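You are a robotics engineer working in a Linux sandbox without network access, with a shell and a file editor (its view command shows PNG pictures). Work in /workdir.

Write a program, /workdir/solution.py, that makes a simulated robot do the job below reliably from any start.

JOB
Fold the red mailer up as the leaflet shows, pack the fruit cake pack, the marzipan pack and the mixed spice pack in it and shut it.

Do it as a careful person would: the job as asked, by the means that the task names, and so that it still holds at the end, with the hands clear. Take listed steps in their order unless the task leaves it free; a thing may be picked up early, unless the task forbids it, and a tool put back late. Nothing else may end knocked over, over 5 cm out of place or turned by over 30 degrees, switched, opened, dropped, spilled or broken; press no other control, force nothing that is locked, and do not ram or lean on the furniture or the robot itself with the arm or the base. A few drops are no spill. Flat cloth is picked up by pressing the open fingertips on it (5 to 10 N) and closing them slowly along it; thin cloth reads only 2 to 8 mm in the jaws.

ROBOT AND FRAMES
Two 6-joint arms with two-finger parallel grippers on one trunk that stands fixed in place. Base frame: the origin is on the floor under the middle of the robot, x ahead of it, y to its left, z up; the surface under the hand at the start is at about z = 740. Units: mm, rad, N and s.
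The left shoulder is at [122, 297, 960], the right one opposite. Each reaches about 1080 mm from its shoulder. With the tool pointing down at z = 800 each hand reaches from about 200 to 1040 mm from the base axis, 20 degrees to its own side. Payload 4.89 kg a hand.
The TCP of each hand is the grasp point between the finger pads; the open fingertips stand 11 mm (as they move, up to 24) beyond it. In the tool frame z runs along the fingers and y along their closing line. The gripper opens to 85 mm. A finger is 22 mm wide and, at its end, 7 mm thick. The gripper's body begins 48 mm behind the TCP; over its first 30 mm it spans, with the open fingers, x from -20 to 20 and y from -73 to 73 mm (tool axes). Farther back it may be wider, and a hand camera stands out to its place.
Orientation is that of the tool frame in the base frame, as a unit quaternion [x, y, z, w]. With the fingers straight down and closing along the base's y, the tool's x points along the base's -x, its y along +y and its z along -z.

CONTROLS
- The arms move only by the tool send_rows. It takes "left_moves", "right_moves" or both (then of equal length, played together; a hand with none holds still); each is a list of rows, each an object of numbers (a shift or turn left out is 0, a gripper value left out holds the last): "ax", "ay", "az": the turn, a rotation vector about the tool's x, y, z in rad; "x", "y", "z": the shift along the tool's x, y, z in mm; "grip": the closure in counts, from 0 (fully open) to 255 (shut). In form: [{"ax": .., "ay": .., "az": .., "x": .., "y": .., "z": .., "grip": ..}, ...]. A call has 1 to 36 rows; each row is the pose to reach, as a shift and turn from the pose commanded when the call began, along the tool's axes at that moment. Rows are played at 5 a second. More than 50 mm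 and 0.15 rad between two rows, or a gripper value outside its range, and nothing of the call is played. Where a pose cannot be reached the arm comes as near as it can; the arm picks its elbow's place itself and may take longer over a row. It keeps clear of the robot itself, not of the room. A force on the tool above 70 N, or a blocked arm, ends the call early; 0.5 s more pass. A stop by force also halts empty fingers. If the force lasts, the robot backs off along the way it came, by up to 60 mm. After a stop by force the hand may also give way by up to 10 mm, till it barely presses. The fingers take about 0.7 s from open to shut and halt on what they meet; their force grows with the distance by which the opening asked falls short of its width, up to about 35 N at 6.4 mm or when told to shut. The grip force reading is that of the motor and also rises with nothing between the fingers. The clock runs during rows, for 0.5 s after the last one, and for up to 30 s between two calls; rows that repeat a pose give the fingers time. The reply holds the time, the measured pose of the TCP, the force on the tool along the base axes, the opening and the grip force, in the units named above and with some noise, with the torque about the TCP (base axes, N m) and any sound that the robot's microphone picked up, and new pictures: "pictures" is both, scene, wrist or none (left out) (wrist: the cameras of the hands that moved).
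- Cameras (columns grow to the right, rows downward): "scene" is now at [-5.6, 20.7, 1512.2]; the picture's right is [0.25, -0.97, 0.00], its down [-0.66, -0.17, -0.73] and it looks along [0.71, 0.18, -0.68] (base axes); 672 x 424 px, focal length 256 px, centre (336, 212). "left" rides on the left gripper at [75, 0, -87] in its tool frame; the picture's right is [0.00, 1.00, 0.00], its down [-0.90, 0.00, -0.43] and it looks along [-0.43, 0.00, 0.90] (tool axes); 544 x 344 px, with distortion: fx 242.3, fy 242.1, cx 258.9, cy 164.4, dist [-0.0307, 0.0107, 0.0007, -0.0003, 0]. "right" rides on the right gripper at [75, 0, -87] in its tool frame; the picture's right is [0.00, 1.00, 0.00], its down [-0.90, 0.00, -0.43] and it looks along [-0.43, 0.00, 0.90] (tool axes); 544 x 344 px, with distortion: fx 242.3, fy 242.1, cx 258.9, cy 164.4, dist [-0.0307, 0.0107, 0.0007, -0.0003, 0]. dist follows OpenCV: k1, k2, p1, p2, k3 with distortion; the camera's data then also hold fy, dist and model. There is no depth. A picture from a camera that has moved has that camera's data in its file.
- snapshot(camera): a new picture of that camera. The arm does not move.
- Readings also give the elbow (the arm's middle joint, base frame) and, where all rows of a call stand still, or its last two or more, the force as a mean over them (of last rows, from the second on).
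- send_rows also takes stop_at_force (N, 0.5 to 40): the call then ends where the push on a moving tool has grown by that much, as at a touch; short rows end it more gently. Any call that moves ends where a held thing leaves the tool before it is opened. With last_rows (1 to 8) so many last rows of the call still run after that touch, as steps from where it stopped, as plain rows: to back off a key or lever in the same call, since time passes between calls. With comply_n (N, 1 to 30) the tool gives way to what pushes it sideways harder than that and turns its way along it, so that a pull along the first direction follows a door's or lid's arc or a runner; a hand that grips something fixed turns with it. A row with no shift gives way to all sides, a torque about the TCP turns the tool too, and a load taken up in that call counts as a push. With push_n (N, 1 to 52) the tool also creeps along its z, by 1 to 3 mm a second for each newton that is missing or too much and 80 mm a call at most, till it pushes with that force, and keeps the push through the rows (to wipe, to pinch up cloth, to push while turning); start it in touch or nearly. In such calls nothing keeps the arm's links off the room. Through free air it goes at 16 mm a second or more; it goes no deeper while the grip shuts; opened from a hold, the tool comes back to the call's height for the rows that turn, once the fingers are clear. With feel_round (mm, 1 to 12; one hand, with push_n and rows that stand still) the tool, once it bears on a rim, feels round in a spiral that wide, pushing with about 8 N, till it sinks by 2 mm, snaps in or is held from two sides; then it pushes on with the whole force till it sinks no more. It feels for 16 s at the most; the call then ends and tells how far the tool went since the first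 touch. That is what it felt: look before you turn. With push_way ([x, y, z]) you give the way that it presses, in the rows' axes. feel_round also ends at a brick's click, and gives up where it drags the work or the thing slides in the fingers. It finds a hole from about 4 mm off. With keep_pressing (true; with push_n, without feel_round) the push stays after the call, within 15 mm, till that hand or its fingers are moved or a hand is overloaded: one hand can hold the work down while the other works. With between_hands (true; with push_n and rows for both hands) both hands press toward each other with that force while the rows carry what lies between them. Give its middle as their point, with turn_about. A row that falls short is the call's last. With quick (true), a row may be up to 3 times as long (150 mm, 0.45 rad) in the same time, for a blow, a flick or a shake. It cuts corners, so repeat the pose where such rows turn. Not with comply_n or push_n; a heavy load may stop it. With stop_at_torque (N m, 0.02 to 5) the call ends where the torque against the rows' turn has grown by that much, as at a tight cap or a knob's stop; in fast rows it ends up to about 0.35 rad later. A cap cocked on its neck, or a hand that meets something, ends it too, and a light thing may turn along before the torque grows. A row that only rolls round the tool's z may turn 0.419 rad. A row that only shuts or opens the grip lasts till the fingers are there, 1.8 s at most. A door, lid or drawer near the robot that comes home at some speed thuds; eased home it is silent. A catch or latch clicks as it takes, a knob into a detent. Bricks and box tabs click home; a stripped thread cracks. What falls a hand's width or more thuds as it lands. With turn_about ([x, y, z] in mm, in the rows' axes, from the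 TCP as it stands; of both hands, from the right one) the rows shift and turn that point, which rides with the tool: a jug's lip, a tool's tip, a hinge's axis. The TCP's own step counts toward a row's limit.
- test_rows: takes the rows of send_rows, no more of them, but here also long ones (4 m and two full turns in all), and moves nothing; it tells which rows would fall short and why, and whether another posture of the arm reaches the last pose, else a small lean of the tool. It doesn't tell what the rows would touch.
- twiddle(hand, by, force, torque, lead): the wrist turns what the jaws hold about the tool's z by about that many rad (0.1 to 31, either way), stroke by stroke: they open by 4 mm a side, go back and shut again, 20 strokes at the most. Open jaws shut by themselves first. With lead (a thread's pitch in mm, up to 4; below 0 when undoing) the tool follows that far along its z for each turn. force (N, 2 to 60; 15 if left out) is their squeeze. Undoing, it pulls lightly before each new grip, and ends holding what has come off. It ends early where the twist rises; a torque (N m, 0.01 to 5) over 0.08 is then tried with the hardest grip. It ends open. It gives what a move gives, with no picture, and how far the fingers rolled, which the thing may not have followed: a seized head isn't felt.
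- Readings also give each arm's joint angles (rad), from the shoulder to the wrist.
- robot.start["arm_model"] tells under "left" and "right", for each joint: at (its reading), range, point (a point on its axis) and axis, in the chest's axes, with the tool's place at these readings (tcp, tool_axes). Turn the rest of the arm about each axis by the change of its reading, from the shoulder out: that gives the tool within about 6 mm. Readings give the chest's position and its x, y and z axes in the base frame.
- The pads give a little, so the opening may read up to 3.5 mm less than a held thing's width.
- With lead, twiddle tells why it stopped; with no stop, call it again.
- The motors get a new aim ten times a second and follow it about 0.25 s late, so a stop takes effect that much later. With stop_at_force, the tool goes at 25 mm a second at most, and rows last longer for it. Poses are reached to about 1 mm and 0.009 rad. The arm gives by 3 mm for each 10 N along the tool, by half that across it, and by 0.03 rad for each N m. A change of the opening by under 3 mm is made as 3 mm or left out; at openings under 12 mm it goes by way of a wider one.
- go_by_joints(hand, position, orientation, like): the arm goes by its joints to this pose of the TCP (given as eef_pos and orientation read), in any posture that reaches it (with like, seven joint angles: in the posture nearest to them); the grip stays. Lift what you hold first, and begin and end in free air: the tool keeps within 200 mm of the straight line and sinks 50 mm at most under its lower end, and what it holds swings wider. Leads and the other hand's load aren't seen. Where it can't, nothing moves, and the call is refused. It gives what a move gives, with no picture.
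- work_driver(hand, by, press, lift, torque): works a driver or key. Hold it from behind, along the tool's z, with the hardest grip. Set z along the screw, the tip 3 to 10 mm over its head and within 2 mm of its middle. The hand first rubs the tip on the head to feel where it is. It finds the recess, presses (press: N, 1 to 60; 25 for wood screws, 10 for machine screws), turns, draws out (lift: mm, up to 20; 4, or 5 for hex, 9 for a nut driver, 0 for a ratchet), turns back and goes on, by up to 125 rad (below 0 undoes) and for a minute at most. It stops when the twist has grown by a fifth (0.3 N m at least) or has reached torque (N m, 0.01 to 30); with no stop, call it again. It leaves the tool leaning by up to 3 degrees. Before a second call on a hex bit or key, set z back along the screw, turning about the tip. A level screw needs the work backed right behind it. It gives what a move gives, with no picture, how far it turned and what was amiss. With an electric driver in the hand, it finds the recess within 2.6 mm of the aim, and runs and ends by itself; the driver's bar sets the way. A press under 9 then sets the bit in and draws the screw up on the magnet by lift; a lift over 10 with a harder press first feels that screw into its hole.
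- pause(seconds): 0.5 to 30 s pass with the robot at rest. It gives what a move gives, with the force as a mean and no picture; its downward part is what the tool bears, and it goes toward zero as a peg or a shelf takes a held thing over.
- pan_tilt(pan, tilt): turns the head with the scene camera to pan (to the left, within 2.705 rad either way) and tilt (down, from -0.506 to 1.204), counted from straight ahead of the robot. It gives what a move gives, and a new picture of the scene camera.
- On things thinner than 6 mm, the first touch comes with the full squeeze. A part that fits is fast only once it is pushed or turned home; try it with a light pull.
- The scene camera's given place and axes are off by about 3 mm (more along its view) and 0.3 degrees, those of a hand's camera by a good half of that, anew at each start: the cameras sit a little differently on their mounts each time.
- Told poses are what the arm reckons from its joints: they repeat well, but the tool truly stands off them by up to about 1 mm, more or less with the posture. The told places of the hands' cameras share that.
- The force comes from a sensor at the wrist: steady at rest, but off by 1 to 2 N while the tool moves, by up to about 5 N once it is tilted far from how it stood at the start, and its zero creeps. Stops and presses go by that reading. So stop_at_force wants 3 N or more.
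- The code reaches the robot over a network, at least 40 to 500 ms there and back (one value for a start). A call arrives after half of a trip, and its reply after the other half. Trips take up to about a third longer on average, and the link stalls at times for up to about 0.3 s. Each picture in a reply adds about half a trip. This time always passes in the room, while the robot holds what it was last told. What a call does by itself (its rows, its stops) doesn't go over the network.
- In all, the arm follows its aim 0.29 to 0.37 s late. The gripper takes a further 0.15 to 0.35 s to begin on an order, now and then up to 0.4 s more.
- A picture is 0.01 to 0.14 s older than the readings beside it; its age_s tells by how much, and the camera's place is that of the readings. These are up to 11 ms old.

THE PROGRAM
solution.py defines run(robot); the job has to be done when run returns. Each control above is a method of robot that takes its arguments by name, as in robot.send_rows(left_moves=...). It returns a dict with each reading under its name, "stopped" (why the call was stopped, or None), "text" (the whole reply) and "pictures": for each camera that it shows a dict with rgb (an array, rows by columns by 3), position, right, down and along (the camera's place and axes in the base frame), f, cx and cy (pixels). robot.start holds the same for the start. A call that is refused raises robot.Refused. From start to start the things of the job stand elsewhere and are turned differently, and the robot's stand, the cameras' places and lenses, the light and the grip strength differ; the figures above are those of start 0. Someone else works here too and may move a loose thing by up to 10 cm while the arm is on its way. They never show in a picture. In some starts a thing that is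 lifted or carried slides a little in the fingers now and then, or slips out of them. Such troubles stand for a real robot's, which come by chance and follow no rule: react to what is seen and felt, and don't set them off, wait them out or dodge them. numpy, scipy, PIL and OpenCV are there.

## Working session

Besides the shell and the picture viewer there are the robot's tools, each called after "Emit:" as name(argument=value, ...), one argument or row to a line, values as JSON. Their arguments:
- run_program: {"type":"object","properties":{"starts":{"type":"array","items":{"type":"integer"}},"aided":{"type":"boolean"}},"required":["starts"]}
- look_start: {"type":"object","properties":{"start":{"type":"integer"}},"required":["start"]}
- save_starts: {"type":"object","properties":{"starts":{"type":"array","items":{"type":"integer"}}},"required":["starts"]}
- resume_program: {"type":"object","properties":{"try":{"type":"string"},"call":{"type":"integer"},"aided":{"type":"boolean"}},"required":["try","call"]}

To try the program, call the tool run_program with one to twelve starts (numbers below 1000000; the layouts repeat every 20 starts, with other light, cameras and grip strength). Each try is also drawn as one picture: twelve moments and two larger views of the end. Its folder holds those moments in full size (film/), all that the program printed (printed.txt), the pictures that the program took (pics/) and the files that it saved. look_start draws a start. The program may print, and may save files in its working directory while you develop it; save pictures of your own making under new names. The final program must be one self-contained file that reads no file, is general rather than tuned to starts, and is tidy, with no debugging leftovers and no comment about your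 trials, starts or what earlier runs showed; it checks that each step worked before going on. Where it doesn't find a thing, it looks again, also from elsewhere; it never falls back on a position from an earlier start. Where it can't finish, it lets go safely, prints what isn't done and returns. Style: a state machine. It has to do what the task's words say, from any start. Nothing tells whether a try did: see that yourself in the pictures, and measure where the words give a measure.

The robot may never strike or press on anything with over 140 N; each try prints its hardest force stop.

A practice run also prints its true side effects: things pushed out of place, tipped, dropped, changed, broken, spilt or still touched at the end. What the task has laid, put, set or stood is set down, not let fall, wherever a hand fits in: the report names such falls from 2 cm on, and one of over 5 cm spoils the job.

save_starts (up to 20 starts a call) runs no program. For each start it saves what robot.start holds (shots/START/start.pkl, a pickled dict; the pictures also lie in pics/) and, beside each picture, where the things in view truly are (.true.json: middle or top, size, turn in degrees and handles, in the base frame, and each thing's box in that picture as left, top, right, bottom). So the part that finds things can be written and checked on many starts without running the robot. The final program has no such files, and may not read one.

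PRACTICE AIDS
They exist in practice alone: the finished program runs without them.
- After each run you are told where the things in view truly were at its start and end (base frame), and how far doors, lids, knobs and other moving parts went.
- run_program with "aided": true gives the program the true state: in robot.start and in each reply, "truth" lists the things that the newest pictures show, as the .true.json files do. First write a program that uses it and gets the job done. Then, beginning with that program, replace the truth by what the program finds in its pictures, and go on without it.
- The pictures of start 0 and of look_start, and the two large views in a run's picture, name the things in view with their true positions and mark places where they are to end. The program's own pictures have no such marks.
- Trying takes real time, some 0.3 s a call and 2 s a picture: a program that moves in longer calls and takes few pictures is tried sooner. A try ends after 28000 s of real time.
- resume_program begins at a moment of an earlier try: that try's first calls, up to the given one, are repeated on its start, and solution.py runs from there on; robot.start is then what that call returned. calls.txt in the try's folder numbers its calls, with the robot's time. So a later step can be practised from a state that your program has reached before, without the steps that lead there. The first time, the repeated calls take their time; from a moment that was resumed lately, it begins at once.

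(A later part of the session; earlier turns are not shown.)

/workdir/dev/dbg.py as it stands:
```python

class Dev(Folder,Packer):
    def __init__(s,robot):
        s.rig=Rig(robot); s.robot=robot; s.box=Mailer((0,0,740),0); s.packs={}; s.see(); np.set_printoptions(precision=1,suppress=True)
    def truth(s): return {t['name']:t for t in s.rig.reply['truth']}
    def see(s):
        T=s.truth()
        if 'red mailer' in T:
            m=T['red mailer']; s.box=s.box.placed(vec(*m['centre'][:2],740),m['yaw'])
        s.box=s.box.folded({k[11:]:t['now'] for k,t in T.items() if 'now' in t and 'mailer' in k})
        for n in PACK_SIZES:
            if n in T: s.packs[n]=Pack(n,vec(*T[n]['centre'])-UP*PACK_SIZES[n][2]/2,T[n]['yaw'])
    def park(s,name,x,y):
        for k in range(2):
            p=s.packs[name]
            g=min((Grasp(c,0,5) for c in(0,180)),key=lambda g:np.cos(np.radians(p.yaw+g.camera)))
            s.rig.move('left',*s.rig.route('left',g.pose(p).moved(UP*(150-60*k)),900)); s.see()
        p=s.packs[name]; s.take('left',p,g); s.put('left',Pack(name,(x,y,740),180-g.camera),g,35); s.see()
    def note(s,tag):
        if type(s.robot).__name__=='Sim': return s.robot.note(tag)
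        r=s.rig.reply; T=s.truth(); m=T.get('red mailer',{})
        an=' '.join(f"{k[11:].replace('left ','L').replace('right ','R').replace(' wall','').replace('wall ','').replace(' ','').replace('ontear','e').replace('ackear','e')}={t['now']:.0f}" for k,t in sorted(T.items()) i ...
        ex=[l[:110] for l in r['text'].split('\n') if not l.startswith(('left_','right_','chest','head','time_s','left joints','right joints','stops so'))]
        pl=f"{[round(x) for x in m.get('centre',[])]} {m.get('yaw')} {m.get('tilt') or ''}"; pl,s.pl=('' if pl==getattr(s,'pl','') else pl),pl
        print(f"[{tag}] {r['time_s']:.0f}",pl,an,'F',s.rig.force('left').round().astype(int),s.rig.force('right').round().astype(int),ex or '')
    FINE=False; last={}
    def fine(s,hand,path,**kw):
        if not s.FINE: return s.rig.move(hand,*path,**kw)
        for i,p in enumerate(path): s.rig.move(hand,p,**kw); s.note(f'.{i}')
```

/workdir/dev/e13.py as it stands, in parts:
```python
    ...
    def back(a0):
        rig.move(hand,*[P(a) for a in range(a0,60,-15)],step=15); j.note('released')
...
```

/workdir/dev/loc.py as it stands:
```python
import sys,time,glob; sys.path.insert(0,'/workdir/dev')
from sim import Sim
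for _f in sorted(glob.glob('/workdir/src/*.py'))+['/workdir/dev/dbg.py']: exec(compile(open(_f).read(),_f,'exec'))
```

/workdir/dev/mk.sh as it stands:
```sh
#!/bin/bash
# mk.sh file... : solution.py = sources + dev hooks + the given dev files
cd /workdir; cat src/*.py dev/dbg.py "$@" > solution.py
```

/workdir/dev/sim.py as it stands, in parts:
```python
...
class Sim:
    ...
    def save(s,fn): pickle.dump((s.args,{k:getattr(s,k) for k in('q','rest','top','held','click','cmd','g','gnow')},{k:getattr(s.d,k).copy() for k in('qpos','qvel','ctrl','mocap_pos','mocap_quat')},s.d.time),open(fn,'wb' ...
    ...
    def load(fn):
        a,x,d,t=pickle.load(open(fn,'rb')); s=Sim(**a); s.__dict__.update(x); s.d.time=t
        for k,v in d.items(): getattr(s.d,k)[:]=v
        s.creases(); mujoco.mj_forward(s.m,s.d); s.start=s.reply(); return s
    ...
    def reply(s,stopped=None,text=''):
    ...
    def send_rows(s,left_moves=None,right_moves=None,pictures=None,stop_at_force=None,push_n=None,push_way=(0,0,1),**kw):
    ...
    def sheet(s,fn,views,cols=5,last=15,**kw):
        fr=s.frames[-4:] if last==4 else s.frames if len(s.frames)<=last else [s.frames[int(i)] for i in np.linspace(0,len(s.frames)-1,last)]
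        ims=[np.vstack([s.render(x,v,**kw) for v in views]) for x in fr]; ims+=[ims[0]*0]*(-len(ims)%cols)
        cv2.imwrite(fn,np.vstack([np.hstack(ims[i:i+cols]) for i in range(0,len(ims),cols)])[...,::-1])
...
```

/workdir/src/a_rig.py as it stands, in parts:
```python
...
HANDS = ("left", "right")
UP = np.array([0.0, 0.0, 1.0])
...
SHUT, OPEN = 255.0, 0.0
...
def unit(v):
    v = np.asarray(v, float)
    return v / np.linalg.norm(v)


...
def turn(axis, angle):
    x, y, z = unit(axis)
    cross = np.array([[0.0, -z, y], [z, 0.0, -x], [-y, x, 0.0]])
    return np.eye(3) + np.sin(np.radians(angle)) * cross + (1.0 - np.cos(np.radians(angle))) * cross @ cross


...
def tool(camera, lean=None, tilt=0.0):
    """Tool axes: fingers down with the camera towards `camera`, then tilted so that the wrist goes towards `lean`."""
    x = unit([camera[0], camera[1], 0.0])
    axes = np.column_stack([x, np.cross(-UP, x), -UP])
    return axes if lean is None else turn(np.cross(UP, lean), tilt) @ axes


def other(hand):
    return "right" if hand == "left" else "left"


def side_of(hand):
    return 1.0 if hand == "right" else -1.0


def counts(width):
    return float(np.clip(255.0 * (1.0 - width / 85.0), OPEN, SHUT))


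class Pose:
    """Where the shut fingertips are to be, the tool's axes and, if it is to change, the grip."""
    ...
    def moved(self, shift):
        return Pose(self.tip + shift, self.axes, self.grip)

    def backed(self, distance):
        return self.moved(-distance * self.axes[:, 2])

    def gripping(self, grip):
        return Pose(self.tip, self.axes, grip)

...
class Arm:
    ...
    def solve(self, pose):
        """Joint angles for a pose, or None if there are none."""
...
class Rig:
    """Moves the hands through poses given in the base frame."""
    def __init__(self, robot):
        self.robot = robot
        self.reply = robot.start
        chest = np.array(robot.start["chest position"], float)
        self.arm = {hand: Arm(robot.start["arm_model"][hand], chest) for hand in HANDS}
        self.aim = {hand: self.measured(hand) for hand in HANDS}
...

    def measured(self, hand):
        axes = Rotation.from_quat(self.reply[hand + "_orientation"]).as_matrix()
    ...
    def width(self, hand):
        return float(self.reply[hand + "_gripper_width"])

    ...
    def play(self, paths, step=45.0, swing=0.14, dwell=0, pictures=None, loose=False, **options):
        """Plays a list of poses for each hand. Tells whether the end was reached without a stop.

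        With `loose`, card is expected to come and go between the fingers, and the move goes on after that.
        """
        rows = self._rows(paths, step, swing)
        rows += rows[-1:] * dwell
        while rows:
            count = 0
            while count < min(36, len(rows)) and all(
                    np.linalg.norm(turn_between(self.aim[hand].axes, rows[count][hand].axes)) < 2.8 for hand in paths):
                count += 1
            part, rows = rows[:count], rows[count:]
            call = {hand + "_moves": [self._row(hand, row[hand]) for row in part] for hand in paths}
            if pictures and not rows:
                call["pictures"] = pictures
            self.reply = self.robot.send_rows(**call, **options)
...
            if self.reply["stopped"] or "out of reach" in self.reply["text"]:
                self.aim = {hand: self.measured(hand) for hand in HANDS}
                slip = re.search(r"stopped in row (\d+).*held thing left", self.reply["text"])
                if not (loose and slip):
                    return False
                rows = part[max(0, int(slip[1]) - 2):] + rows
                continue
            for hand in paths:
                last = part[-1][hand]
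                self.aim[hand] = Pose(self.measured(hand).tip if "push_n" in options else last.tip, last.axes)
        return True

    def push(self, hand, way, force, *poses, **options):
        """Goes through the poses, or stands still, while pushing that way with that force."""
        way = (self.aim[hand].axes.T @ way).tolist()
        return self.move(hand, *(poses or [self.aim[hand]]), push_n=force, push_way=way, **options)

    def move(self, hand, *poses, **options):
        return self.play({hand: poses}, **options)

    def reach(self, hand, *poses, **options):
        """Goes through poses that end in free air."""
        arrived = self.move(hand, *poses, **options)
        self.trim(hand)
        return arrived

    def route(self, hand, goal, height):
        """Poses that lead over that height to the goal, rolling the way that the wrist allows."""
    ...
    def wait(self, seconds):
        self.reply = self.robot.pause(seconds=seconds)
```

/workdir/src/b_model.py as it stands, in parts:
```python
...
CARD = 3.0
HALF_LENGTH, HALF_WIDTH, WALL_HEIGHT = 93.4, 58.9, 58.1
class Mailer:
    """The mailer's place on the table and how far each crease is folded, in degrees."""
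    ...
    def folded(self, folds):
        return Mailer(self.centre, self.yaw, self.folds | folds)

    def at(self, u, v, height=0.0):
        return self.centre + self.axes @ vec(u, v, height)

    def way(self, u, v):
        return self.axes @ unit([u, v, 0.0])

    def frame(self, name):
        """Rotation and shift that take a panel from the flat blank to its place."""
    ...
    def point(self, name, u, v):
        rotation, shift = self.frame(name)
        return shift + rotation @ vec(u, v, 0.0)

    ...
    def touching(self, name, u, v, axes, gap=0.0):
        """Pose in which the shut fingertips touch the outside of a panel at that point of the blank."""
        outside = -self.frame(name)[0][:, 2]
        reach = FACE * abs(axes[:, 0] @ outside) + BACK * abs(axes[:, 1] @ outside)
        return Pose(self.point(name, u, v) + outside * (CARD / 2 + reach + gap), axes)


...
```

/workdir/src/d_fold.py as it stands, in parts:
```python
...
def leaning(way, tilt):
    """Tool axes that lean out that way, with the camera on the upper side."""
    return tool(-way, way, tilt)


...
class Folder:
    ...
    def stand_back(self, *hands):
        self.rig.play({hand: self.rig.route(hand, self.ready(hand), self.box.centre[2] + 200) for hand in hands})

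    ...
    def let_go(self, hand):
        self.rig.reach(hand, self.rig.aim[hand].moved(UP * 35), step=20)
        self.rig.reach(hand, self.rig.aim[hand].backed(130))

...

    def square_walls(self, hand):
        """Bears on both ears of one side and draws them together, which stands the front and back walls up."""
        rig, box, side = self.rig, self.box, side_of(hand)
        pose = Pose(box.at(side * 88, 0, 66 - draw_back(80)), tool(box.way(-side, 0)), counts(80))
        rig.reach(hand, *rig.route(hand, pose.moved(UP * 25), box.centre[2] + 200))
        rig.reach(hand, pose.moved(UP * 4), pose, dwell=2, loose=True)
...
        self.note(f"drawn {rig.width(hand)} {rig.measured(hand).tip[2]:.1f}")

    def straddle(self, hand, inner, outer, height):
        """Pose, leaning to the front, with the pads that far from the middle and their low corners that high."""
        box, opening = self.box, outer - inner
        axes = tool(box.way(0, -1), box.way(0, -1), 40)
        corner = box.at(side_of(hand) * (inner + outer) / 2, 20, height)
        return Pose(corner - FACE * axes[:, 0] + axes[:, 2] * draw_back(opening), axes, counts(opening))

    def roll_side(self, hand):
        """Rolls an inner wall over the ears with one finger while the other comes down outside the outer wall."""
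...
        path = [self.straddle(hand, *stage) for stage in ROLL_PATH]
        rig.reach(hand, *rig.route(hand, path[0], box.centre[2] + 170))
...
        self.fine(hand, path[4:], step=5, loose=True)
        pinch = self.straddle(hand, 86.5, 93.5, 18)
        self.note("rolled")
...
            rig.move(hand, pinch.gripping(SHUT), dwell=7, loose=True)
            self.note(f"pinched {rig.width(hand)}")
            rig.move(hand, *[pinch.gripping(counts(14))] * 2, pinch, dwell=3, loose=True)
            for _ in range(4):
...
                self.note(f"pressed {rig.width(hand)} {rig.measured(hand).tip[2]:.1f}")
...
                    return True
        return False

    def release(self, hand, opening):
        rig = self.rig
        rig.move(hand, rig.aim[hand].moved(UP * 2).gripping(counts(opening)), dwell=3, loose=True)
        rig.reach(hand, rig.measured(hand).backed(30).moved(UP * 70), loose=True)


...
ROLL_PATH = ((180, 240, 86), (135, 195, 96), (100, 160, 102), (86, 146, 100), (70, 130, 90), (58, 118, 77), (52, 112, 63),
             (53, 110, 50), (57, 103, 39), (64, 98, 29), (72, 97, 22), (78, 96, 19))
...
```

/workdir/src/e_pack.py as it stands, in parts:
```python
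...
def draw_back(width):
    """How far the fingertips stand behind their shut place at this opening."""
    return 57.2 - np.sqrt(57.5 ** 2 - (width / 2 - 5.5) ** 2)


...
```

```bash
cd /workdir; python - <<'E'
import re
s=open('src/a_rig.py').read()
s=s.replace('''        self.aim = {hand: self.measured(hand) for hand in HANDS}

    def measured''','''        self.aim = {hand: self.measured(hand) for hand in HANDS}
        self.clicks = 0

    def measured''')
s=s.replace('''            self.reply = self.robot.send_rows(**call, **options)
''','''            self.reply = self.robot.send_rows(**call, **options)
            self.clicks += self.reply["text"].count("click")
''')
open('src/a_rig.py','w').write(s)
s=open('src/d_fold.py').read()
a=s.index('    def square_walls'); b=s.index('    def straddle')
s=s[:a]+'''    def square_walls(self, hand):
        """Bears on both ears of one side and draws them together, which stands the front and back walls up."""
        rig, box, side = self.rig, self.box, side_of(hand)
        pose = Pose(box.at(side * 88, 0, 66 - draw_back(80)), tool(box.way(-side, 0)), counts(80))
        rig.reach(hand, *rig.route(hand, pose.moved(UP * 25), box.centre[2] + 200))
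        rig.reach(hand, pose.moved(UP * 4), pose, dwell=2, loose=True)
        rig.push(hand, -UP, 10, dwell=2, loose=True)
        rig.push(hand, -UP, 18, rig.aim[hand].gripping(counts(66)), dwell=2, keep_pressing=True, loose=True)
        self.note(f"drawn {rig.width(hand)} {rig.measured(hand).tip[2]:.1f}")

'''+s[b:]
a=s.index('    def roll_side'); b=s.index('    def release')
s=s[:a]+'''    def roll_side(self, hand):
        """Rolls an inner wall over the ears with one finger while the other comes down outside the outer wall."""
        rig, box, clicks = self.rig, self.box, self.rig.clicks
        path = [self.straddle(hand, *stage) for stage in ROLL_PATH]
        rig.reach(hand, *rig.route(hand, path[0], box.centre[2] + 170))
        rig.move(hand, *path[1:4], step=12, loose=True)
        self.fine(hand, path[4:], step=5, loose=True)
        pinch = self.straddle(hand, 86.5, 93.5, 18)
        self.note("rolled")
        for _ in range(3):
            rig.move(hand, pinch.gripping(SHUT), dwell=7, loose=True)
            self.note(f"pinched {rig.width(hand)}")
            rig.move(hand, *[pinch.gripping(counts(14))] * 2, pinch, dwell=3, loose=True)
            for _ in range(4):
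                rig.push(hand, -UP, 52, dwell=6, loose=True)
                self.note(f"pressed {rig.width(hand)} {rig.measured(hand).tip[2]:.1f}")
                if rig.clicks > clicks:
                    rig.push(hand, -UP, 15, rig.aim[hand].gripping(SHUT), keep_pressing=True, dwell=3, loose=True)
                    return True
        return False

'''+s[b:]
open('src/d_fold.py','w').write(s)
E
cat > dev/e28.py <<'E'
def run(robot):
    j=Dev(robot); rig=j.rig; j.see()
    rig.push('right', -UP, 15, rig.aim['right'].gripping(SHUT), keep_pressing=True, dwell=3, loose=True)
    rig.reach('left',rig.aim['left'].moved(UP*80),loose=True); j.see(); j.note('rel')
    print(j.roll_side('left')); j.note('x'); j.release('left',36); j.release('right',36); j.note('x')
    j.stand_back('left','right'); j.note('x')
    rig.play({h:[rig.aim[h]] for h in HANDS},pictures='both')
E
dev/mk.sh dev/e28.py; tail -3 runs/043_start9/calls.txt
```

```text
153 416.0 s send_rows
154 417.8 s send_rows
155 418.7 s send_rows
```

Emit:
resume_program(
  try="runs/043_start9",
  call=154,
  aided=true,
)

```text
start 9: the program ran to its end; ended at 469 s after 23 calls; force stops 0; side effects: none; picture: runs/044_start9/film.png
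truly, at the start (base frame, mm): red mailer middle [774.0, 333.0, 741.0], turned 180.0 degrees; fruit cake pack middle [796.0, 608.0, 755.0], turned 11.0 degrees; red mailer inside top [774.0, 329.0, 743.0], turned 180.0 degrees; marzipan pack middle [631.0, 66.0, 749.0], turned 81.0 degrees; mixed spice pack middle [733.0, 4.0, 750.0], turned 159.0 degrees; red mailer right front ear middle [658.0, 420.0, 741.0], turned to -0.0 degrees (shut 90.0, open 0.0); red mailer right inner wall middle [587.0, 333.0, 741.0], turned to -0.0 degrees (shut 90.0, open 0.0); red mailer right wall top middle [619.0, 333.0, 741.0], turned to -0.0 degrees (shut 90.0, open 0.0); red mailer right lid wing middle [669.0, 157.0, 741.0], turned to 0.0 degrees (shut 90.0, open 0.0); red mailer right outer wall middle [651.0, 333.0, 741.0], turned to -0.0 degrees (shut 90.0, open 0.0); red mailer tuck flap middle [772.0, 75.0, 741.0], turned to -0.0 degrees (shut 90.0, open 0.0); red mailer lid middle [773.0, 158.0, 741.0], turned to -0.0 degrees (shut 90.0, open 0.0); red mailer right back ear middle [657.0, 246.0, 741.0], turned to 0.0 degrees (shut 90.0, open 0.0); red mailer front wall middle [774.0, 420.0, 741.0], turned to 0.0 degrees (shut 90.0, open 0.0)
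truly, at the end (base frame, mm): red mailer middle [690.0, 160.0, 741.0], turned -79.0 degrees; fruit cake pack middle [796.0, 608.0, 755.0], turned 11.0 degrees; red mailer inside top [694.0, 161.0, 743.0], turned -79.0 degrees; marzipan pack middle [650.0, -189.0, 749.0], turned 0.0 degrees; mixed spice pack middle [650.0, -259.0, 750.0], turned -180.0 degrees; red mailer right lid wing middle [796.0, 76.0, 851.0], turned to 0.1 degrees (shut 90.0, open 0.0); red mailer left lid wing middle [756.0, 278.0, 851.0], turned to 0.1 degrees (shut 90.0, open 0.0); red mailer right wall top middle [707.0, 71.0, 799.0], turned to 91.1 degrees (shut 90.0, open 0.0); red mailer left wall top middle [672.0, 248.0, 799.0], turned to 92.8 degrees (shut 90.0, open 0.0); red mailer right outer wall middle [708.0, 68.0, 771.0], turned to 89.5 degrees (shut 90.0, open 0.0); red mailer left outer wall middle [672.0, 252.0, 771.0], turned to 89.5 degrees (shut 90.0, open 0.0); red mailer right inner wall middle [707.0, 75.0, 771.0], turned to 88.2 degrees (shut 90.0, open 0.0); red mailer right back ear middle [740.0, 78.0, 770.0], turned to 89.5 degrees (shut 90.0, open 0.0); red mailer left inner wall middle [673.0, 245.0, 771.0], turned to 86.4 degrees (shut 90.0, open 0.0); red mailer left back ear middle [705.0, 255.0, 770.0], turned to 89.5 degrees (shut 90.0, open 0.0); red mailer right front ear middle [675.0, 65.0, 769.0], turned to 89.5 degrees (shut 90.0, open 0.0)
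truly, parts that move: red mailer right front ear turns from 90 (shut) to 0 (open) degrees: -0 at the start, -0 to 89.6 on the way, 89.5 at the end; red mailer right inner wall turns from 90 (shut) to 0 (open) degrees: -0 at the start, -0 to 109.9 on the way, 88.2 at the end; red mailer right wall top turns from 90 (shut) to 0 (open) degrees: -0 at the start, -0 to 92.3 on the way, 91.1 at the end; red mailer right lid wing turns from 90 (shut) to 0 (open) degrees: 0 at the start, 0 to 0.1 on the way, 0.1 at the end; red mailer right outer wall turns from 90 (shut) to 0 (open) degrees: -0 at the start, -0 to 90 on the way, 89.5 at the end; red mailer tuck flap turns from 90 (shut) to 0 (open) degrees: -0 at the start, -0 to -0 on the way, -0 at the end; red mailer lid turns from 90 (shut) to 0 (open) degrees: -0 at the start, -28.3 to -0 on the way, -28 at the end; red mailer right back ear turns from 90 (shut) to 0 (open) degrees: 0 at the start, 0 to 89.6 on the way, 89.5 at the end
[rel] 422 [694, 161, 742] -79.0  back=88 front=91 Lbe=93 Lfre=93 Linner=21 Louter=50 Rbe=90 Rfre=90 Rinner=89 Router=90 Rtop=91 F [0 1 0] [1 2 5] 
[rolled] 433 [691, 161, 741] -79.0  Lbe=90 Linner=61 Louter=90 Ltop=99 F [-1 -4 12] [ 2  2 14] 
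[pinched 21.1] 436  Lfre=90 Linner=64 Ltop=97 F [-1 -8 14] [ 2  2 14] 
[pressed 23.0 762.5] 440 [690, 161, 741] -79.0  Linner=73 Ltop=89 F [-2  1 40] [ 1  2 14] 
[pressed 20.8 753.7] 442  Linner=91 Ltop=77 F [-3  3 52] [ 2  3 12] 
[pressed 20.5 753.1] 444   F [-2  3 50] [ 3  2 17] 
[pressed 19.8 753.0] 446   F [-4  6 53] [ 2  1 17] 
[pinched 18.2] 449  Linner=95 F [ 2 -8 24] [-3  1 15] 
[pressed 9.6 753.2] 455 [691, 160, 741] -79.0  Linner=86 Ltop=94 F [-5  2 25] [-1  2 15] 
True
[x] 457 [692, 160, 742] -79.0   F [-7  1 17] [-6  0 15] 
[x] 463 [690, 160, 741] -79.0  lid=-28 F [-2  2 -2] [-1  2  1] 
[x] 468   F [-1  1  0] [-1  2  3]
```

```bash
cd /workdir
cat > src/f_lid.py <<'E'


class Closer:
    """The moves that shut the mailer."""

    def steady(self, hand):
        """Presses on the front end of a side wall, clear of the lid's way."""
        rig, box, side = self.rig, self.box, side_of(hand)
        out = box.way(side, 0)
        axes = turn(box.way(1, 0), 25) @ tool(out, out, 12)
        pose = Pose(box.at(side * 97, -38, WALL_HEIGHT + 5), axes, SHUT)
        rig.reach(hand, *rig.route(hand, pose.backed(60), box.centre[2] + 200), pose.moved(UP * 5))
        rig.push(hand, -UP, 25, keep_pressing=True, dwell=1)

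    def fork(self, box, name, u, v, back, camera, opening):
        """Pose with the fingers on both faces of a panel, their tips at that point of the blank."""
        rotation = box.frame(name)[0]
        x, z = rotation @ unit([*camera, 0.0]), -rotation @ unit([*back, 0.0])
        return Pose(box.point(name, u, v), np.column_stack([x, np.cross(z, x), z]), counts(opening))

    def swing(self, hand, path):
        """Slips the fingers over a flap, swings it along the path, and lets it spring back."""
        rig = self.rig
        wide = path[0].gripping(counts(50))
        rig.reach(hand, *rig.route(hand, wide.backed(70), self.box.centre[2] + 260))
        rig.move(hand, wide, step=25)
        rig.move(hand, *[wide.gripping(counts(14))] * 2, path[0], dwell=3, loose=True)
        self.fine(hand, path[1:], step=20, swing=0.11, loose=True)
        rig.wait(4.0)
        self.note("over")
        keep = len(path) * 3 // 5
        rig.move(hand, *path[-2:keep - 1:-1], loose=True)
        wide = path[keep].gripping(counts(34))
        rig.reach(hand, wide, wide, wide, wide.backed(70), loose=True)

    def fold_wing(self, hand):
        box, side, name = self.box, side_of(hand), f"{hand} lid wing"
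        angles = np.linspace(box.folds[name], 146, 11)
        self.swing(hand, [self.fork(box.folded({name: angle}), name, side * 108, 187, (side, 1), (side, -1), 6)
                          for angle in angles])

    def fold_tuck(self, hand):
        box, side = self.box, side_of(hand)
        stages = np.linspace((box.folds["lid"], box.folds["tuck flap"]), (-38, 116), 11)
        self.swing(hand, [self.fork(box.folded({"lid": lid, "tuck flap": tuck}), "tuck flap", side * 10, 250,
                                    (0, 1), (side, 0), 6) for lid, tuck in stages])

    def astride(self, hand, rear, front):
        """Pose with the fingertips at two points, one before the other."""
        y = unit(front - rear)
        x = self.box.way(side_of(hand), 0)
        z = np.cross(x, y)
        z *= -np.sign(z[2])
        opening = np.linalg.norm(front - rear)
        return Pose((rear + front) / 2 + z * draw_back(opening), np.column_stack([x, np.cross(z, x), z]), counts(opening))

    def close_lid(self, hand):
        """Brings the lid down with one finger while the other steers the tuck flap in behind the front wall."""
        rig, box, u = self.rig, self.box, side_of(hand) * 25
        rest, path = box.folds["tuck flap"], []

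        def outside(stage, name, v, gap=0.0):
            return stage.point(name, u, v) - stage.frame(name)[0][:, 2] * (CARD / 2 + gap)

        for lid in (box.folds["lid"] - 14, -10, 10, 25):
            rear = outside(box.folded({"lid": lid}), "lid", 211)
            path.append(self.astride(hand, rear, rear + box.way(0, -1) * 82))
        for lid, tuck, gap in ((38, rest, 8), (46, rest + 8, 2), (50, 78, 0), (53, 95, 0), (56, 112, 0), (62, 112, 0), (68, 110, 0)):
            stage = box.folded({"lid": lid, "tuck flap": tuck})
            path.append(self.astride(hand, outside(stage, "lid", 205, 2), outside(stage, "tuck flap", 265, gap)))
        rig.reach(hand, *rig.route(hand, path[0].moved(UP * 80), box.centre[2] + 280))
        self.fine(hand, path, step=12, swing=0.1, loose=True)
        self.note("in")
        stage = box.folded({"lid": 74})
        rear = outside(stage, "lid", 205)
        last = self.astride(hand, rear, rear + box.way(0, -1) * 60)
        rig.move(hand, last, last, step=8, loose=True)
        self.note("deeper")
        rig.reach(hand, last.moved(UP * 50), loose=True)

    def press_lid(self, hand):
        rig, box = self.rig, self.box
        pose = Pose(box.at(0, -38, WALL_HEIGHT + 10), tool(box.way(side_of(hand), 0)), SHUT)
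        rig.reach(hand, *[pose.moved(UP * 70)] * 3)
        rig.move(hand, pose, step=8)
        rig.push(hand, -UP, 16, dwell=8)
        self.note("pressed")
        rig.reach(hand, pose.moved(UP * 90))
E
sed -i 's/class Dev(Folder,Packer)/class Dev(Folder,Packer,Closer)/' dev/dbg.py
cat > dev/t6.py <<'E'
exec(open('dev/loc.py').read())
rest={'front wall':90,'back wall':89,'lid':-22}
for h in HANDS: rest|={h+' front ear':90,h+' back ear':90,h+' outer wall':90,h+' inner wall':90,h+' wall top':90}
s=Sim(9,(690,160),-79,rest=rest); j=Dev(s); j.stand_back('left','right'); j.see(); j.note('a'); s.frames=[]
j.steady('left'); j.see(); j.note('held'); j.fold_wing('right'); j.note('x'); j.stand_back('right'); j.let_go('left'); j.stand_back('left'); j.see()
j.steady('right'); j.see(); j.note('held'); j.fold_wing('left'); j.note('x'); j.see(); j.fold_tuck('left'); j.note('x'); j.see()
s.save('/tmp/lid.pkl')
j.close_lid('left'); j.note('x'); j.let_go('right'); j.press_lid('left'); j.note('end')
s.sheet('v1.png',[(0,1,-.3),(1,0,-.1)],cols=5,last=15,scale=.55,W=300,H=200,centre=(0,0,130))
E
time python dev/t6.py 2>&1 | sed 's/[LR]\(frontear\|backear\|outer\|top\|inner\)=[0-9]* //g' | cut -c1-260
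```

```text
[a] t=3.7 [690.0, 160.0, 741.6] -79.0 tilt0 front=90 back=87 lid=-23 |  | Fmax 0 elbow 1.27  {'left': 0.0, 'right': 0.0}
[held] t=12.5 [690.0, 160.1, 741.0] -78.9 tilt0 front=90 back=87 lid=-23 | l_pad>Lwalltop:14 | Fmax 23 elbow 1.80  {'left': 0.0, 'right': 0.0}
[over] t=31.8 [688.5, 156.0, 745.4] -79.7 tilt3 front=90 back=83 lid=-24 Rlidwing=136 | l_pad>Lwalltop:14 r_pad>Rlidwing:5 r_driver>tuckflap:1 | Fmax 23 elbow 0.03 ['right UNREACHABLE q=[ 0.   0.6 -1.1]', 'right UNREACHABLE q=[ 0.   0.6 -1.3]', 'right UNREACHA
[x] t=35.4 [692.6, 159.8, 741.1] -76.6 tilt0 front=90 back=88 lid=-23 Rlidwing=78 | r_pad>Rlidwing:4 l_pad>Lwalltop:14 | Fmax 22 elbow 2.33 ['right UNREACHABLE q=[2.3 1.7 0.4]', 'right UNREACHABLE q=[2.3 1.8 0.5]', 'right UNREACHABLE q=[2.3 1.9 0.6]'] {'left':
[held] t=56.2 [693.1, 159.5, 741.1] -76.6 tilt0 front=90 back=87 lid=-23 Rlidwing=78 | l_pad>Lwalltop:14 r_pad>Rwalltop:15 | Fmax 24 elbow 1.80 ['right UNREACHABLE q=[ 2.4  1.5 -1.4]', 'right UNREACHABLE q=[ 2.5  1.4 -1.4]', 'right UNREACHABLE q=[ 2.6  1.4 -1.
[over] t=75.7 [690.0, 162.6, 745.4] -75.8 tilt3 front=90 back=83 lid=-24 Rlidwing=78 Llidwing=136 | r_pad>Rwalltop:14 l_pad>Llidwing:5 l_driver>tuckflap:1 | Fmax 23 elbow 1.08  {'left': 0.0, 'right': 0.0}
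[x] t=79.3 [695.4, 160.9, 741.1] -78.8 tilt0 front=90 back=88 lid=-22 Rlidwing=78 Llidwing=78 | l_pad>Llidwing:3 r_pad>Rwalltop:14 | Fmax 23 elbow 1.21  {'left': 0.0, 'right': 0.0}
[over] t=94.3 [689.6, 165.9, 741.5] -78.7 tilt0 front=90 back=83 lid=-27 tuckflap=110 Rlidwing=78 Llidwing=78 | r_pad>Rwalltop:14 l_pad>tuckflap:6 l_pad>lid:3 r_pad>Routerwall:10 | Fmax 23 elbow 0.03 ['left UNREACHABLE q=[ 0.   1.4 -1.2]', 'left UNREACHABLE q=
[x] t=97.9 [700.9, 168.7, 741.6] -78.9 tilt0 front=90 back=88 lid=-22 tuckflap=61 Rlidwing=78 Llidwing=78 | l_pad>tuckflap:2 r_pad>Routerwall:0 l_pad>lid:1 | Fmax 5 elbow 1.96 ['left UNREACHABLE q=[ 2.   2.  -1.4]', 'left UNREACHABLE q=[ 2.1  2.  -1.3]', 'left
[CRASH] t=107.6 [598.9, 150.9, 740.8] -79.1 tilt0 front=90 back=92 lid=-12 tuckflap=100 Rlidwing=78 Llidwing=78 | l_palm>tuckflap:5 l_pad>lid:14 l_link>tuckflap:22 l_link2>lid:8 l_link2>tuckflap:31 | Fmax 75 elbow 2.57 ['left UNREACHABLE q=[ 2.6  1.8 -1.2]', '
real	0m11.785s
user	0m11.780s
sys	0m0.100s
```

```bash
cd /workdir; cat > dev/t7.py <<'E'
exec(open('dev/loc.py').read())
import pickle
class R: pass
for st in (9,1,12):
  r=R(); r.start=pickle.load(open(f'shots/{st}/start.pkl','rb')); rig=Rig(r); c=Closer()
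  print(st,[rig.arm[h].points[1].round() for h in HANDS])
  for x,y in ((690,160),(690,100),(690,50),(720,100),(720,50),(660,100)):
    out=[]
    for h in HANDS:
      s=side_of(h); n=h+' lid wing'
      for lid,k in ((-28,1),(-28,.7),(-15,1)):
        b=Mailer((x,y,740),-79,{'back wall':89,'lid':lid}); e=[]
        for a in (0,50,100,146):
            q=rig.arm[h].solve(c.fork(b.folded({n:a}),n,s*108,187,(s,k),(-s*k,1),6).backed(70*(a==0))); e.append('  - ' if q is None else f'{q[2]:.1f}')
        out.append(e[0]+'/'+e[1])
    print((x,y),out)
b=Mailer((690,100,740),-79,{'back wall':89,'lid':-25})
for h in HANDS:
  s=side_of(h); n=h+' lid wing'
  for cam in (1,-1):
    print(h,cam,[ (lambda q: None if q is None else q[[2,4,5]].round(1).tolist())(rig.arm[h].solve(c.fork(b.folded({n:a}),n,s*108,187,(s,.8),(-s*.8*cam,cam),6))) for a in (0,40,80,110,146)])
for cam in (1,-1):
    print('tuck',cam,[ (lambda q: None if q is None else q[[2,4,5]].round(1).tolist())(rig.arm['left'].solve(c.fork(b.folded({'tuck flap':a}),'tuck flap',0,250,(0,1),(cam,0),6))) for a in (25,50,75,100,120)])
E
python dev/t7.py
```

```text
9 [array([129., 300., 960.]), array([   3., -294.,  960.])]
(690, 160) ['1.1/1.7', '1.2/1.9', '1.4/1.9', '  - /1.1', '  - /1.2', '0.5/1.3']
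(690, 100) ['1.1/1.7', '1.2/1.8', '1.4/1.9', '  - /1.2', '  - /1.4', '0.6/1.4']
(690, 50) ['1.1/1.7', '1.3/1.8', '1.4/1.9', '  - /1.3', '  - /1.4', '0.7/1.5']
(720, 100) ['1.0/1.6', '1.1/1.7', '1.3/1.8', '  - /1.0', '  - /1.2', '0.3/1.3']
(720, 50) ['1.0/1.6', '1.2/1.7', '1.3/1.8', '  - /1.1', '  - /1.3', '0.4/1.4']
(660, 100) ['1.2/1.8', '1.4/1.9', '1.5/2.0', '  - /1.3', '0.4/1.5', '0.8/1.5']
1 [array([102., 288., 960.]), array([  -2., -297.,  960.])]
(690, 160) ['1.1/1.7', '1.2/1.9', '1.4/1.9', '  - /1.1', '  - /1.2', '0.5/1.3']
(690, 100) ['1.1/1.7', '1.2/1.8', '1.4/1.9', '  - /1.2', '  - /1.4', '0.6/1.4']
(690, 50) ['1.1/1.7', '1.3/1.8', '1.4/1.9', '  - /1.3', '  - /1.4', '0.7/1.5']
(720, 100) ['1.0/1.6', '1.1/1.7', '1.3/1.8', '  - /1.0', '  - /1.2', '0.3/1.3']
(720, 50) ['1.0/1.6', '1.2/1.7', '1.3/1.8', '  - /1.1', '  - /1.3', '0.4/1.4']
(660, 100) ['1.2/1.8', '1.4/1.9', '1.5/2.0', '  - /1.3', '0.4/1.5', '0.8/1.5']
12 [array([109., 291., 960.]), array([   3., -294.,  960.])]
(690, 160) ['1.1/1.7', '1.2/1.9', '1.4/1.9', '  - /1.1', '  - /1.2', '0.5/1.3']
(690, 100) ['1.1/1.7', '1.2/1.8', '1.4/1.9', '  - /1.2', '  - /1.4', '0.6/1.4']
(690, 50) ['1.1/1.7', '1.3/1.8', '1.4/1.9', '  - /1.3', '  - /1.4', '0.7/1.5']
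(720, 100) ['1.0/1.6', '1.1/1.7', '1.3/1.8', '  - /1.0', '  - /1.2', '0.3/1.3']
(720, 50) ['1.0/1.6', '1.2/1.7', '1.3/1.8', '  - /1.1', '  - /1.3', '0.4/1.4']
(660, 100) ['1.2/1.8', '1.4/1.9', '1.5/2.0', '  - /1.3', '0.4/1.5', '0.8/1.5']
left 1 [[1.4, 0.7, 1.5], [1.8, 0.9, 2.6], [1.8, 1.6, -3.0], [1.6, 2.0, -2.4], [1.0, 2.2, -1.7]]
left -1 [[1.4, 0.7, -1.6], [1.8, 0.9, -0.6], [1.8, 1.6, 0.2], [1.6, 2.0, 0.7], [1.0, 2.2, 1.5]]
right 1 [[0.5, 0.7, 1.5], [1.3, 0.9, 2.5], [1.4, 1.5, -3.1], [1.1, 2.0, -2.6], [0.1, 2.3, -1.8]]
right -1 [[0.5, 0.7, -1.7], [1.3, 0.9, -0.6], [1.4, 1.5, 0.1], [1.1, 2.0, 0.6], [0.1, 2.3, 1.3]]
tuck 1 [[1.0, 1.6, 2.0], [1.4, 1.8, 2.0], [1.7, 2.0, 2.0], [1.7, 2.1, 1.8], [1.5, 2.2, 1.5]]
tuck -1 [[1.0, 1.6, -1.2], [1.4, 1.8, -1.1], [1.7, 2.0, -1.2], [1.7, 2.1, -1.4], [1.5, 2.2, -1.6]]
```

```bash
cd /workdir; python - <<'E'
s=open('src/f_lid.py').read()
a=s.index('    def fork'); b=s.index('    def astride')
s=s[:a]+'''    def clamp(self, hand):
        """Holds the mailer by a side wall."""
        rig, box = self.rig, self.box
        pose = self.straddle(hand, 74, 106, 26)
        rig.reach(hand, *rig.route(hand, pose.moved(UP * 60), box.centre[2] + 200))
        rig.move(hand, pose, step=20)
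        rig.move(hand, self.straddle(hand, 86, 94, 26).gripping(SHUT), dwell=4, loose=True)
        rig.push(hand, -UP, 12, keep_pressing=True, dwell=1, loose=True)

    def fold_wing(self, hand):
        """Pushes a wing of the lid round, low down so that the lid itself gives only a little."""
        rig, box, side = self.rig, self.box, side_of(hand)
        wing, out, rest = f"{hand} lid wing", box.way(side, 0), box.folds["lid"]
        axes = leaning(out, 55)
        path = [box.folded({wing: angle, "lid": rest + give}).touching(wing, side * (82 + radius), 157, axes)
                for angle, give, radius in WING_PATH]
        behind = path[0].moved(box.way(0, 1) * 30)
        rig.reach(hand, *rig.route(hand, behind.backed(90), box.centre[2] + 200))
        rig.move(hand, behind, step=25)
        self.fine(hand, path, step=12)
        rig.wait(4.0)
        self.note("over")
        rig.reach(hand, *path[-2:2:-1], path[3].moved(out * 60 + UP * 20), step=25)

    def fold_tuck(self, hand):
        """Slips the fingers over the tuck flap and swings it forwards."""
        rig, box, side = self.rig, self.box, side_of(hand)
        rest, path = box.folds["lid"], []
        for pitch in np.linspace(0, 88, 10):
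            lid = rest - pitch / 12
            stage = box.folded({"lid": lid, "tuck flap": pitch - lid + 90 - box.folds["back wall"]})
            axes = turn(box.way(1, 0), pitch) @ tool(box.way(side, 0))
            path.append(Pose(stage.point("tuck flap", side * 20, 250), axes, counts(6)))
        wide = path[0].moved(box.way(0, 1) * 14).gripping(counts(70))
        rig.reach(hand, *rig.route(hand, wide.moved(UP * 60), box.centre[2] + 270))
        rig.move(hand, wide, step=25)
        rig.move(hand, *[path[0].gripping(counts(14))] * 3, path[0], dwell=3, loose=True)
        self.fine(hand, path[1:], step=20, swing=0.11, loose=True)
        rig.wait(4.0)
        self.note("over")
        rig.move(hand, *path[-2:3:-1], loose=True)
        wide = path[4].gripping(counts(40))
        rig.reach(hand, wide, wide, wide, wide.backed(70), loose=True)

'''+s[b:]+'''

WING_PATH = ((0, 0, 30), (25, 18, 33), (50, 14, 33), (75, 5, 33), (100, -4, 33), (125, -10, 33), (140, -13, 33), (152, -15, 33))
'''
open('src/f_lid.py','w').write(s)
E
cat > dev/t6.py <<'E'
exec(open('dev/loc.py').read())
rest={'front wall':90,'back wall':91,'lid':-26}
for h in HANDS: rest|={h+' front ear':90,h+' back ear':90,h+' outer wall':90,h+' inner wall':90,h+' wall top':90}
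s=Sim(9,(690,160),-79,rest=rest); j=Dev(s); j.stand_back('left','right'); j.see(); j.note('a'); s.frames=[]
j.clamp('left'); j.see(); j.note('held'); j.fold_wing('right'); j.note('x'); j.see(); j.clamp('right'); j.release('left',36); j.see()
j.fold_wing('left'); j.note('x'); j.see(); j.fold_tuck('left'); j.note('x'); j.see(); j.release('right',36); j.stand_back('left','right'); j.see()
s.save('/tmp/lid.pkl')
j.steady('right'); j.note('st')
j.close_lid('left'); j.note('x'); j.let_go('right'); j.press_lid('left'); j.note('end')
s.sheet('v1.png',[(0,1,-.3),(1,0,-.1)],cols=5,last=15,scale=.55,W=300,H=200,centre=(0,0,130))
E
cat > dev/f.sh <<'E'
sed 's/[LR]\(frontear\|backear\|outer\|top\|inner\)=[0-9]* //g; s/{.left.: 0.0, .right.: 0.0}//' | cut -c1-280
E
chmod +x dev/f.sh; time python dev/t6.py 2>&1 | dev/f.sh
```

```text
[a] t=3.7 [690.0, 160.0, 741.6] -79.0 tilt0 front=90 back=89 lid=-27 |  | Fmax 0 elbow 1.27  
[held] t=11.8 [689.8, 159.6, 741.3] -79.0 tilt0 front=90 back=89 lid=-27 | l_pad>Louterwall:18 l_pad>Linnerwall:17 | Fmax 11 elbow 1.80  
[over] t=22.5 [685.7, 158.9, 744.7] -79.8 tilt2 front=90 back=92 lid=-2 Rlidwing=43 | l_pad>Louterwall:39 l_pad>Linnerwall:32 r_back>Rlidwing:7 l_pad>Lwalltop:1 r_pad>Rlidwing:2 r_heel>Rlidwing:3 r_coupler>Rlidwing:4 r_back>lid:2 r_driver>Rlidwing:0 | Fmax 12 elbow 0.79  
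[x] t=24.4 [687.0, 159.1, 741.5] -79.1 tilt0 front=90 back=89 lid=-24 Rlidwing=18 | r_heel>Rlidwing:1 r_coupler>Rlidwing:3 r_driver>Rlidwing:0 l_pad>Louterwall:36 l_pad>Linnerwall:32 r_back>lid:3 r_back>Rlidwing:4 l_pad>Lwalltop:1 r_pad>Rlidwing:2 | Fmax 7 elbow 1.07  
[over] t=48.7 [696.2, 158.0, 749.8] -85.7 tilt5 front=91 back=92 lid=-21 Rlidwing=18 Llidwing=73 | l_pad>Louterwall:18 l_pad>Linnerwall:17 r_pad>Routerwall:44 r_pad>Rinnerwall:32 l_back>Llidwing:4 r_pad>Rwalltop:1 l_pad>Llidwing:30 | Fmax 36 elbow 1.10  
[x] t=50.6 [686.8, 159.4, 741.5] -79.1 tilt0 front=90 back=90 lid=-24 Rlidwing=18 Llidwing=53 | l_pad>Llidwing:24 r_pad>Routerwall:42 r_pad>Rinnerwall:28 l_pad>lid:5 l_palm>Llidwing:10 l_link2>Llidwing:3 | Fmax 26 elbow 1.74  
[over] t=68.5 [686.8, 159.4, 741.5] -79.1 tilt0 front=90 back=91 lid=-29 tuckflap=115 Rlidwing=18 Llidwing=53 | r_pad>Routerwall:18 r_pad>Rinnerwall:27 l_pad>tuckflap:7 l_pad>lid:3 | Fmax 9 elbow 0.90 ['left link 3 low'] 
[x] t=72.5 [686.9, 159.4, 741.6] -79.1 tilt0 front=90 back=90 lid=-24 tuckflap=64 Rlidwing=18 Llidwing=53 | l_pad>tuckflap:4 r_pad>Routerwall:17 r_pad>Rinnerwall:23 l_pad>lid:1 | Fmax 9 elbow 1.74  
[st] t=90.9 [687.1, 159.1, 741.1] -79.2 tilt0 front=90 back=90 lid=-24 tuckflap=64 Rlidwing=18 Llidwing=53 | r_pad>Routerwall:16 r_pad>Rinnerwall:16 r_pad>Rwalltop:14 | Fmax 23 elbow 1.26  
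[CRASH] t=104.9 [573.8, 148.8, 741.0] -77.5 tilt0 front=90 back=92 lid=-13 tuckflap=105 Rlidwing=-21 Llidwing=53 | r_pad>Rwalltop:19 l_palm>tuckflap:12 l_pad>lid:48 l_link>tuckflap:40 l_pad>tuckflap:3 r_back>Rlidwing:7 r_coupler>Rlidwing:2 l_link2>tuckflap:48 l_link2>lid:20 r_dri
real	0m11.525s
user	0m11.554s
sys	0m0.084s
```

```bash
cd /workdir; cat > dev/t8.py <<'E'
exec(open('dev/loc.py').read())
rest={'front wall':90,'back wall':91,'lid':-26}
for h in HANDS: rest|={h+' front ear':90,h+' back ear':90,h+' outer wall':90,h+' inner wall':90,h+' wall top':90}
s=Sim(9,(690,160),-79,rest=rest); j=Dev(s); j.stand_back('left','right'); j.see(); j.note('a')
j.clamp('left'); j.see(); j.note('held'); s.frames=[]; j.FINE=True; j.fold_wing('right'); j.note('x')
s.sheet('v1.png',[(0,1,-.3),(-1,0,-.1),(0,.4,-1)],cols=5,last=10,scale=.8,W=300,H=200,centre=(60,50,110))
E
python dev/t8.py 2>&1 | dev/f.sh
```

```text
[a] t=3.7 [690.0, 160.0, 741.6] -79.0 tilt0 front=90 back=89 lid=-27 |  | Fmax 0 elbow 1.27  
[held] t=11.8 [689.8, 159.6, 741.3] -79.0 tilt0 front=90 back=89 lid=-27 | l_pad>Louterwall:18 l_pad>Linnerwall:17 | Fmax 11 elbow 1.80  
[.0] t=15.9 [689.5, 159.6, 741.5] -79.1 tilt0 front=90 back=91 lid=-24 | l_pad>Louterwall:17 l_pad>Linnerwall:17 r_back>Rlidwing:0 | Fmax 11 elbow 0.79  
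[.1] t=17.0 [687.0, 159.2, 742.8] -80.0 tilt1 front=90 back=92 lid=-12 Rlidwing=10 | r_back>Rlidwing:3 l_pad>Louterwall:37 l_pad>Linnerwall:29 | Fmax 8 elbow 1.05  
[.2] t=17.9 [685.3, 158.4, 744.4] -80.8 tilt2 front=90 back=92 lid=-6 Rlidwing=14 | r_back>Rlidwing:4 l_pad>Louterwall:36 l_pad>Lwalltop:1 l_pad>Linnerwall:31 | Fmax 9 elbow 1.16  
[.3] t=18.8 [685.6, 159.1, 745.3] -80.5 tilt2 front=90 back=92 lid=-2 Rlidwing=25 | r_back>Rlidwing:6 l_pad>Louterwall:38 l_pad>Linnerwall:18 | Fmax 9 elbow 1.18  
[.4] t=19.7 [685.4, 159.1, 744.9] -80.4 tilt2 front=90 back=92 lid=2 Rlidwing=26 | r_back>Rlidwing:6 l_pad>Louterwall:37 l_pad>Linnerwall:18 r_heel>Rlidwing:3 r_coupler>Rlidwing:3 | Fmax 9 elbow 1.16  
[.5] t=20.6 [685.6, 159.0, 744.6] -80.2 tilt2 front=90 back=92 Rlidwing=38 | r_back>Rlidwing:3 r_heel>Rlidwing:1 r_coupler>Rlidwing:4 l_pad>Louterwall:39 l_pad>Linnerwall:29 r_back>lid:2 | Fmax 12 elbow 1.11  
[.6] t=21.3 [686.1, 159.1, 744.6] -79.9 tilt2 front=90 back=92 lid=-2 Rlidwing=42 | r_back>lid:1 r_coupler>Rlidwing:3 l_pad>Louterwall:35 l_pad>Linnerwall:29 r_heel>Rlidwing:2 | Fmax 8 elbow 1.07  
[.7] t=22.0 [685.9, 159.0, 744.9] -79.9 tilt2 front=90 back=92 lid=-2 Rlidwing=43 | r_heel>Rlidwing:2 r_coupler>Rlidwing:3 l_pad>Louterwall:33 l_pad>Linnerwall:31 r_driver>Rlidwing:0 | Fmax 7 elbow 1.05  
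[over] t=26.0 [685.0, 158.9, 744.7] -79.8 tilt2 front=90 back=92 lid=-3 Rlidwing=43 | l_pad>Louterwall:31 l_pad>Linnerwall:17 r_heel>Rlidwing:1 r_coupler>Rlidwing:3 r_driver>Rlidwing:0 | Fmax 5 elbow 9.00  
[x] t=27.9 [686.3, 159.0, 741.6] -79.1 tilt0 front=90 back=89 lid=-24 Rlidwing=18 | r_heel>Rlidwing:1 r_coupler>Rlidwing:3 r_driver>Rlidwing:0 l_pad>Louterwall:36 l_pad>Linnerwall:32 r_back>lid:2 l_pad>Lwalltop:4 r_back>Rlidwing:4 r_pad>Rlidwing:2 | Fmax 6 elbow 1.07  
```

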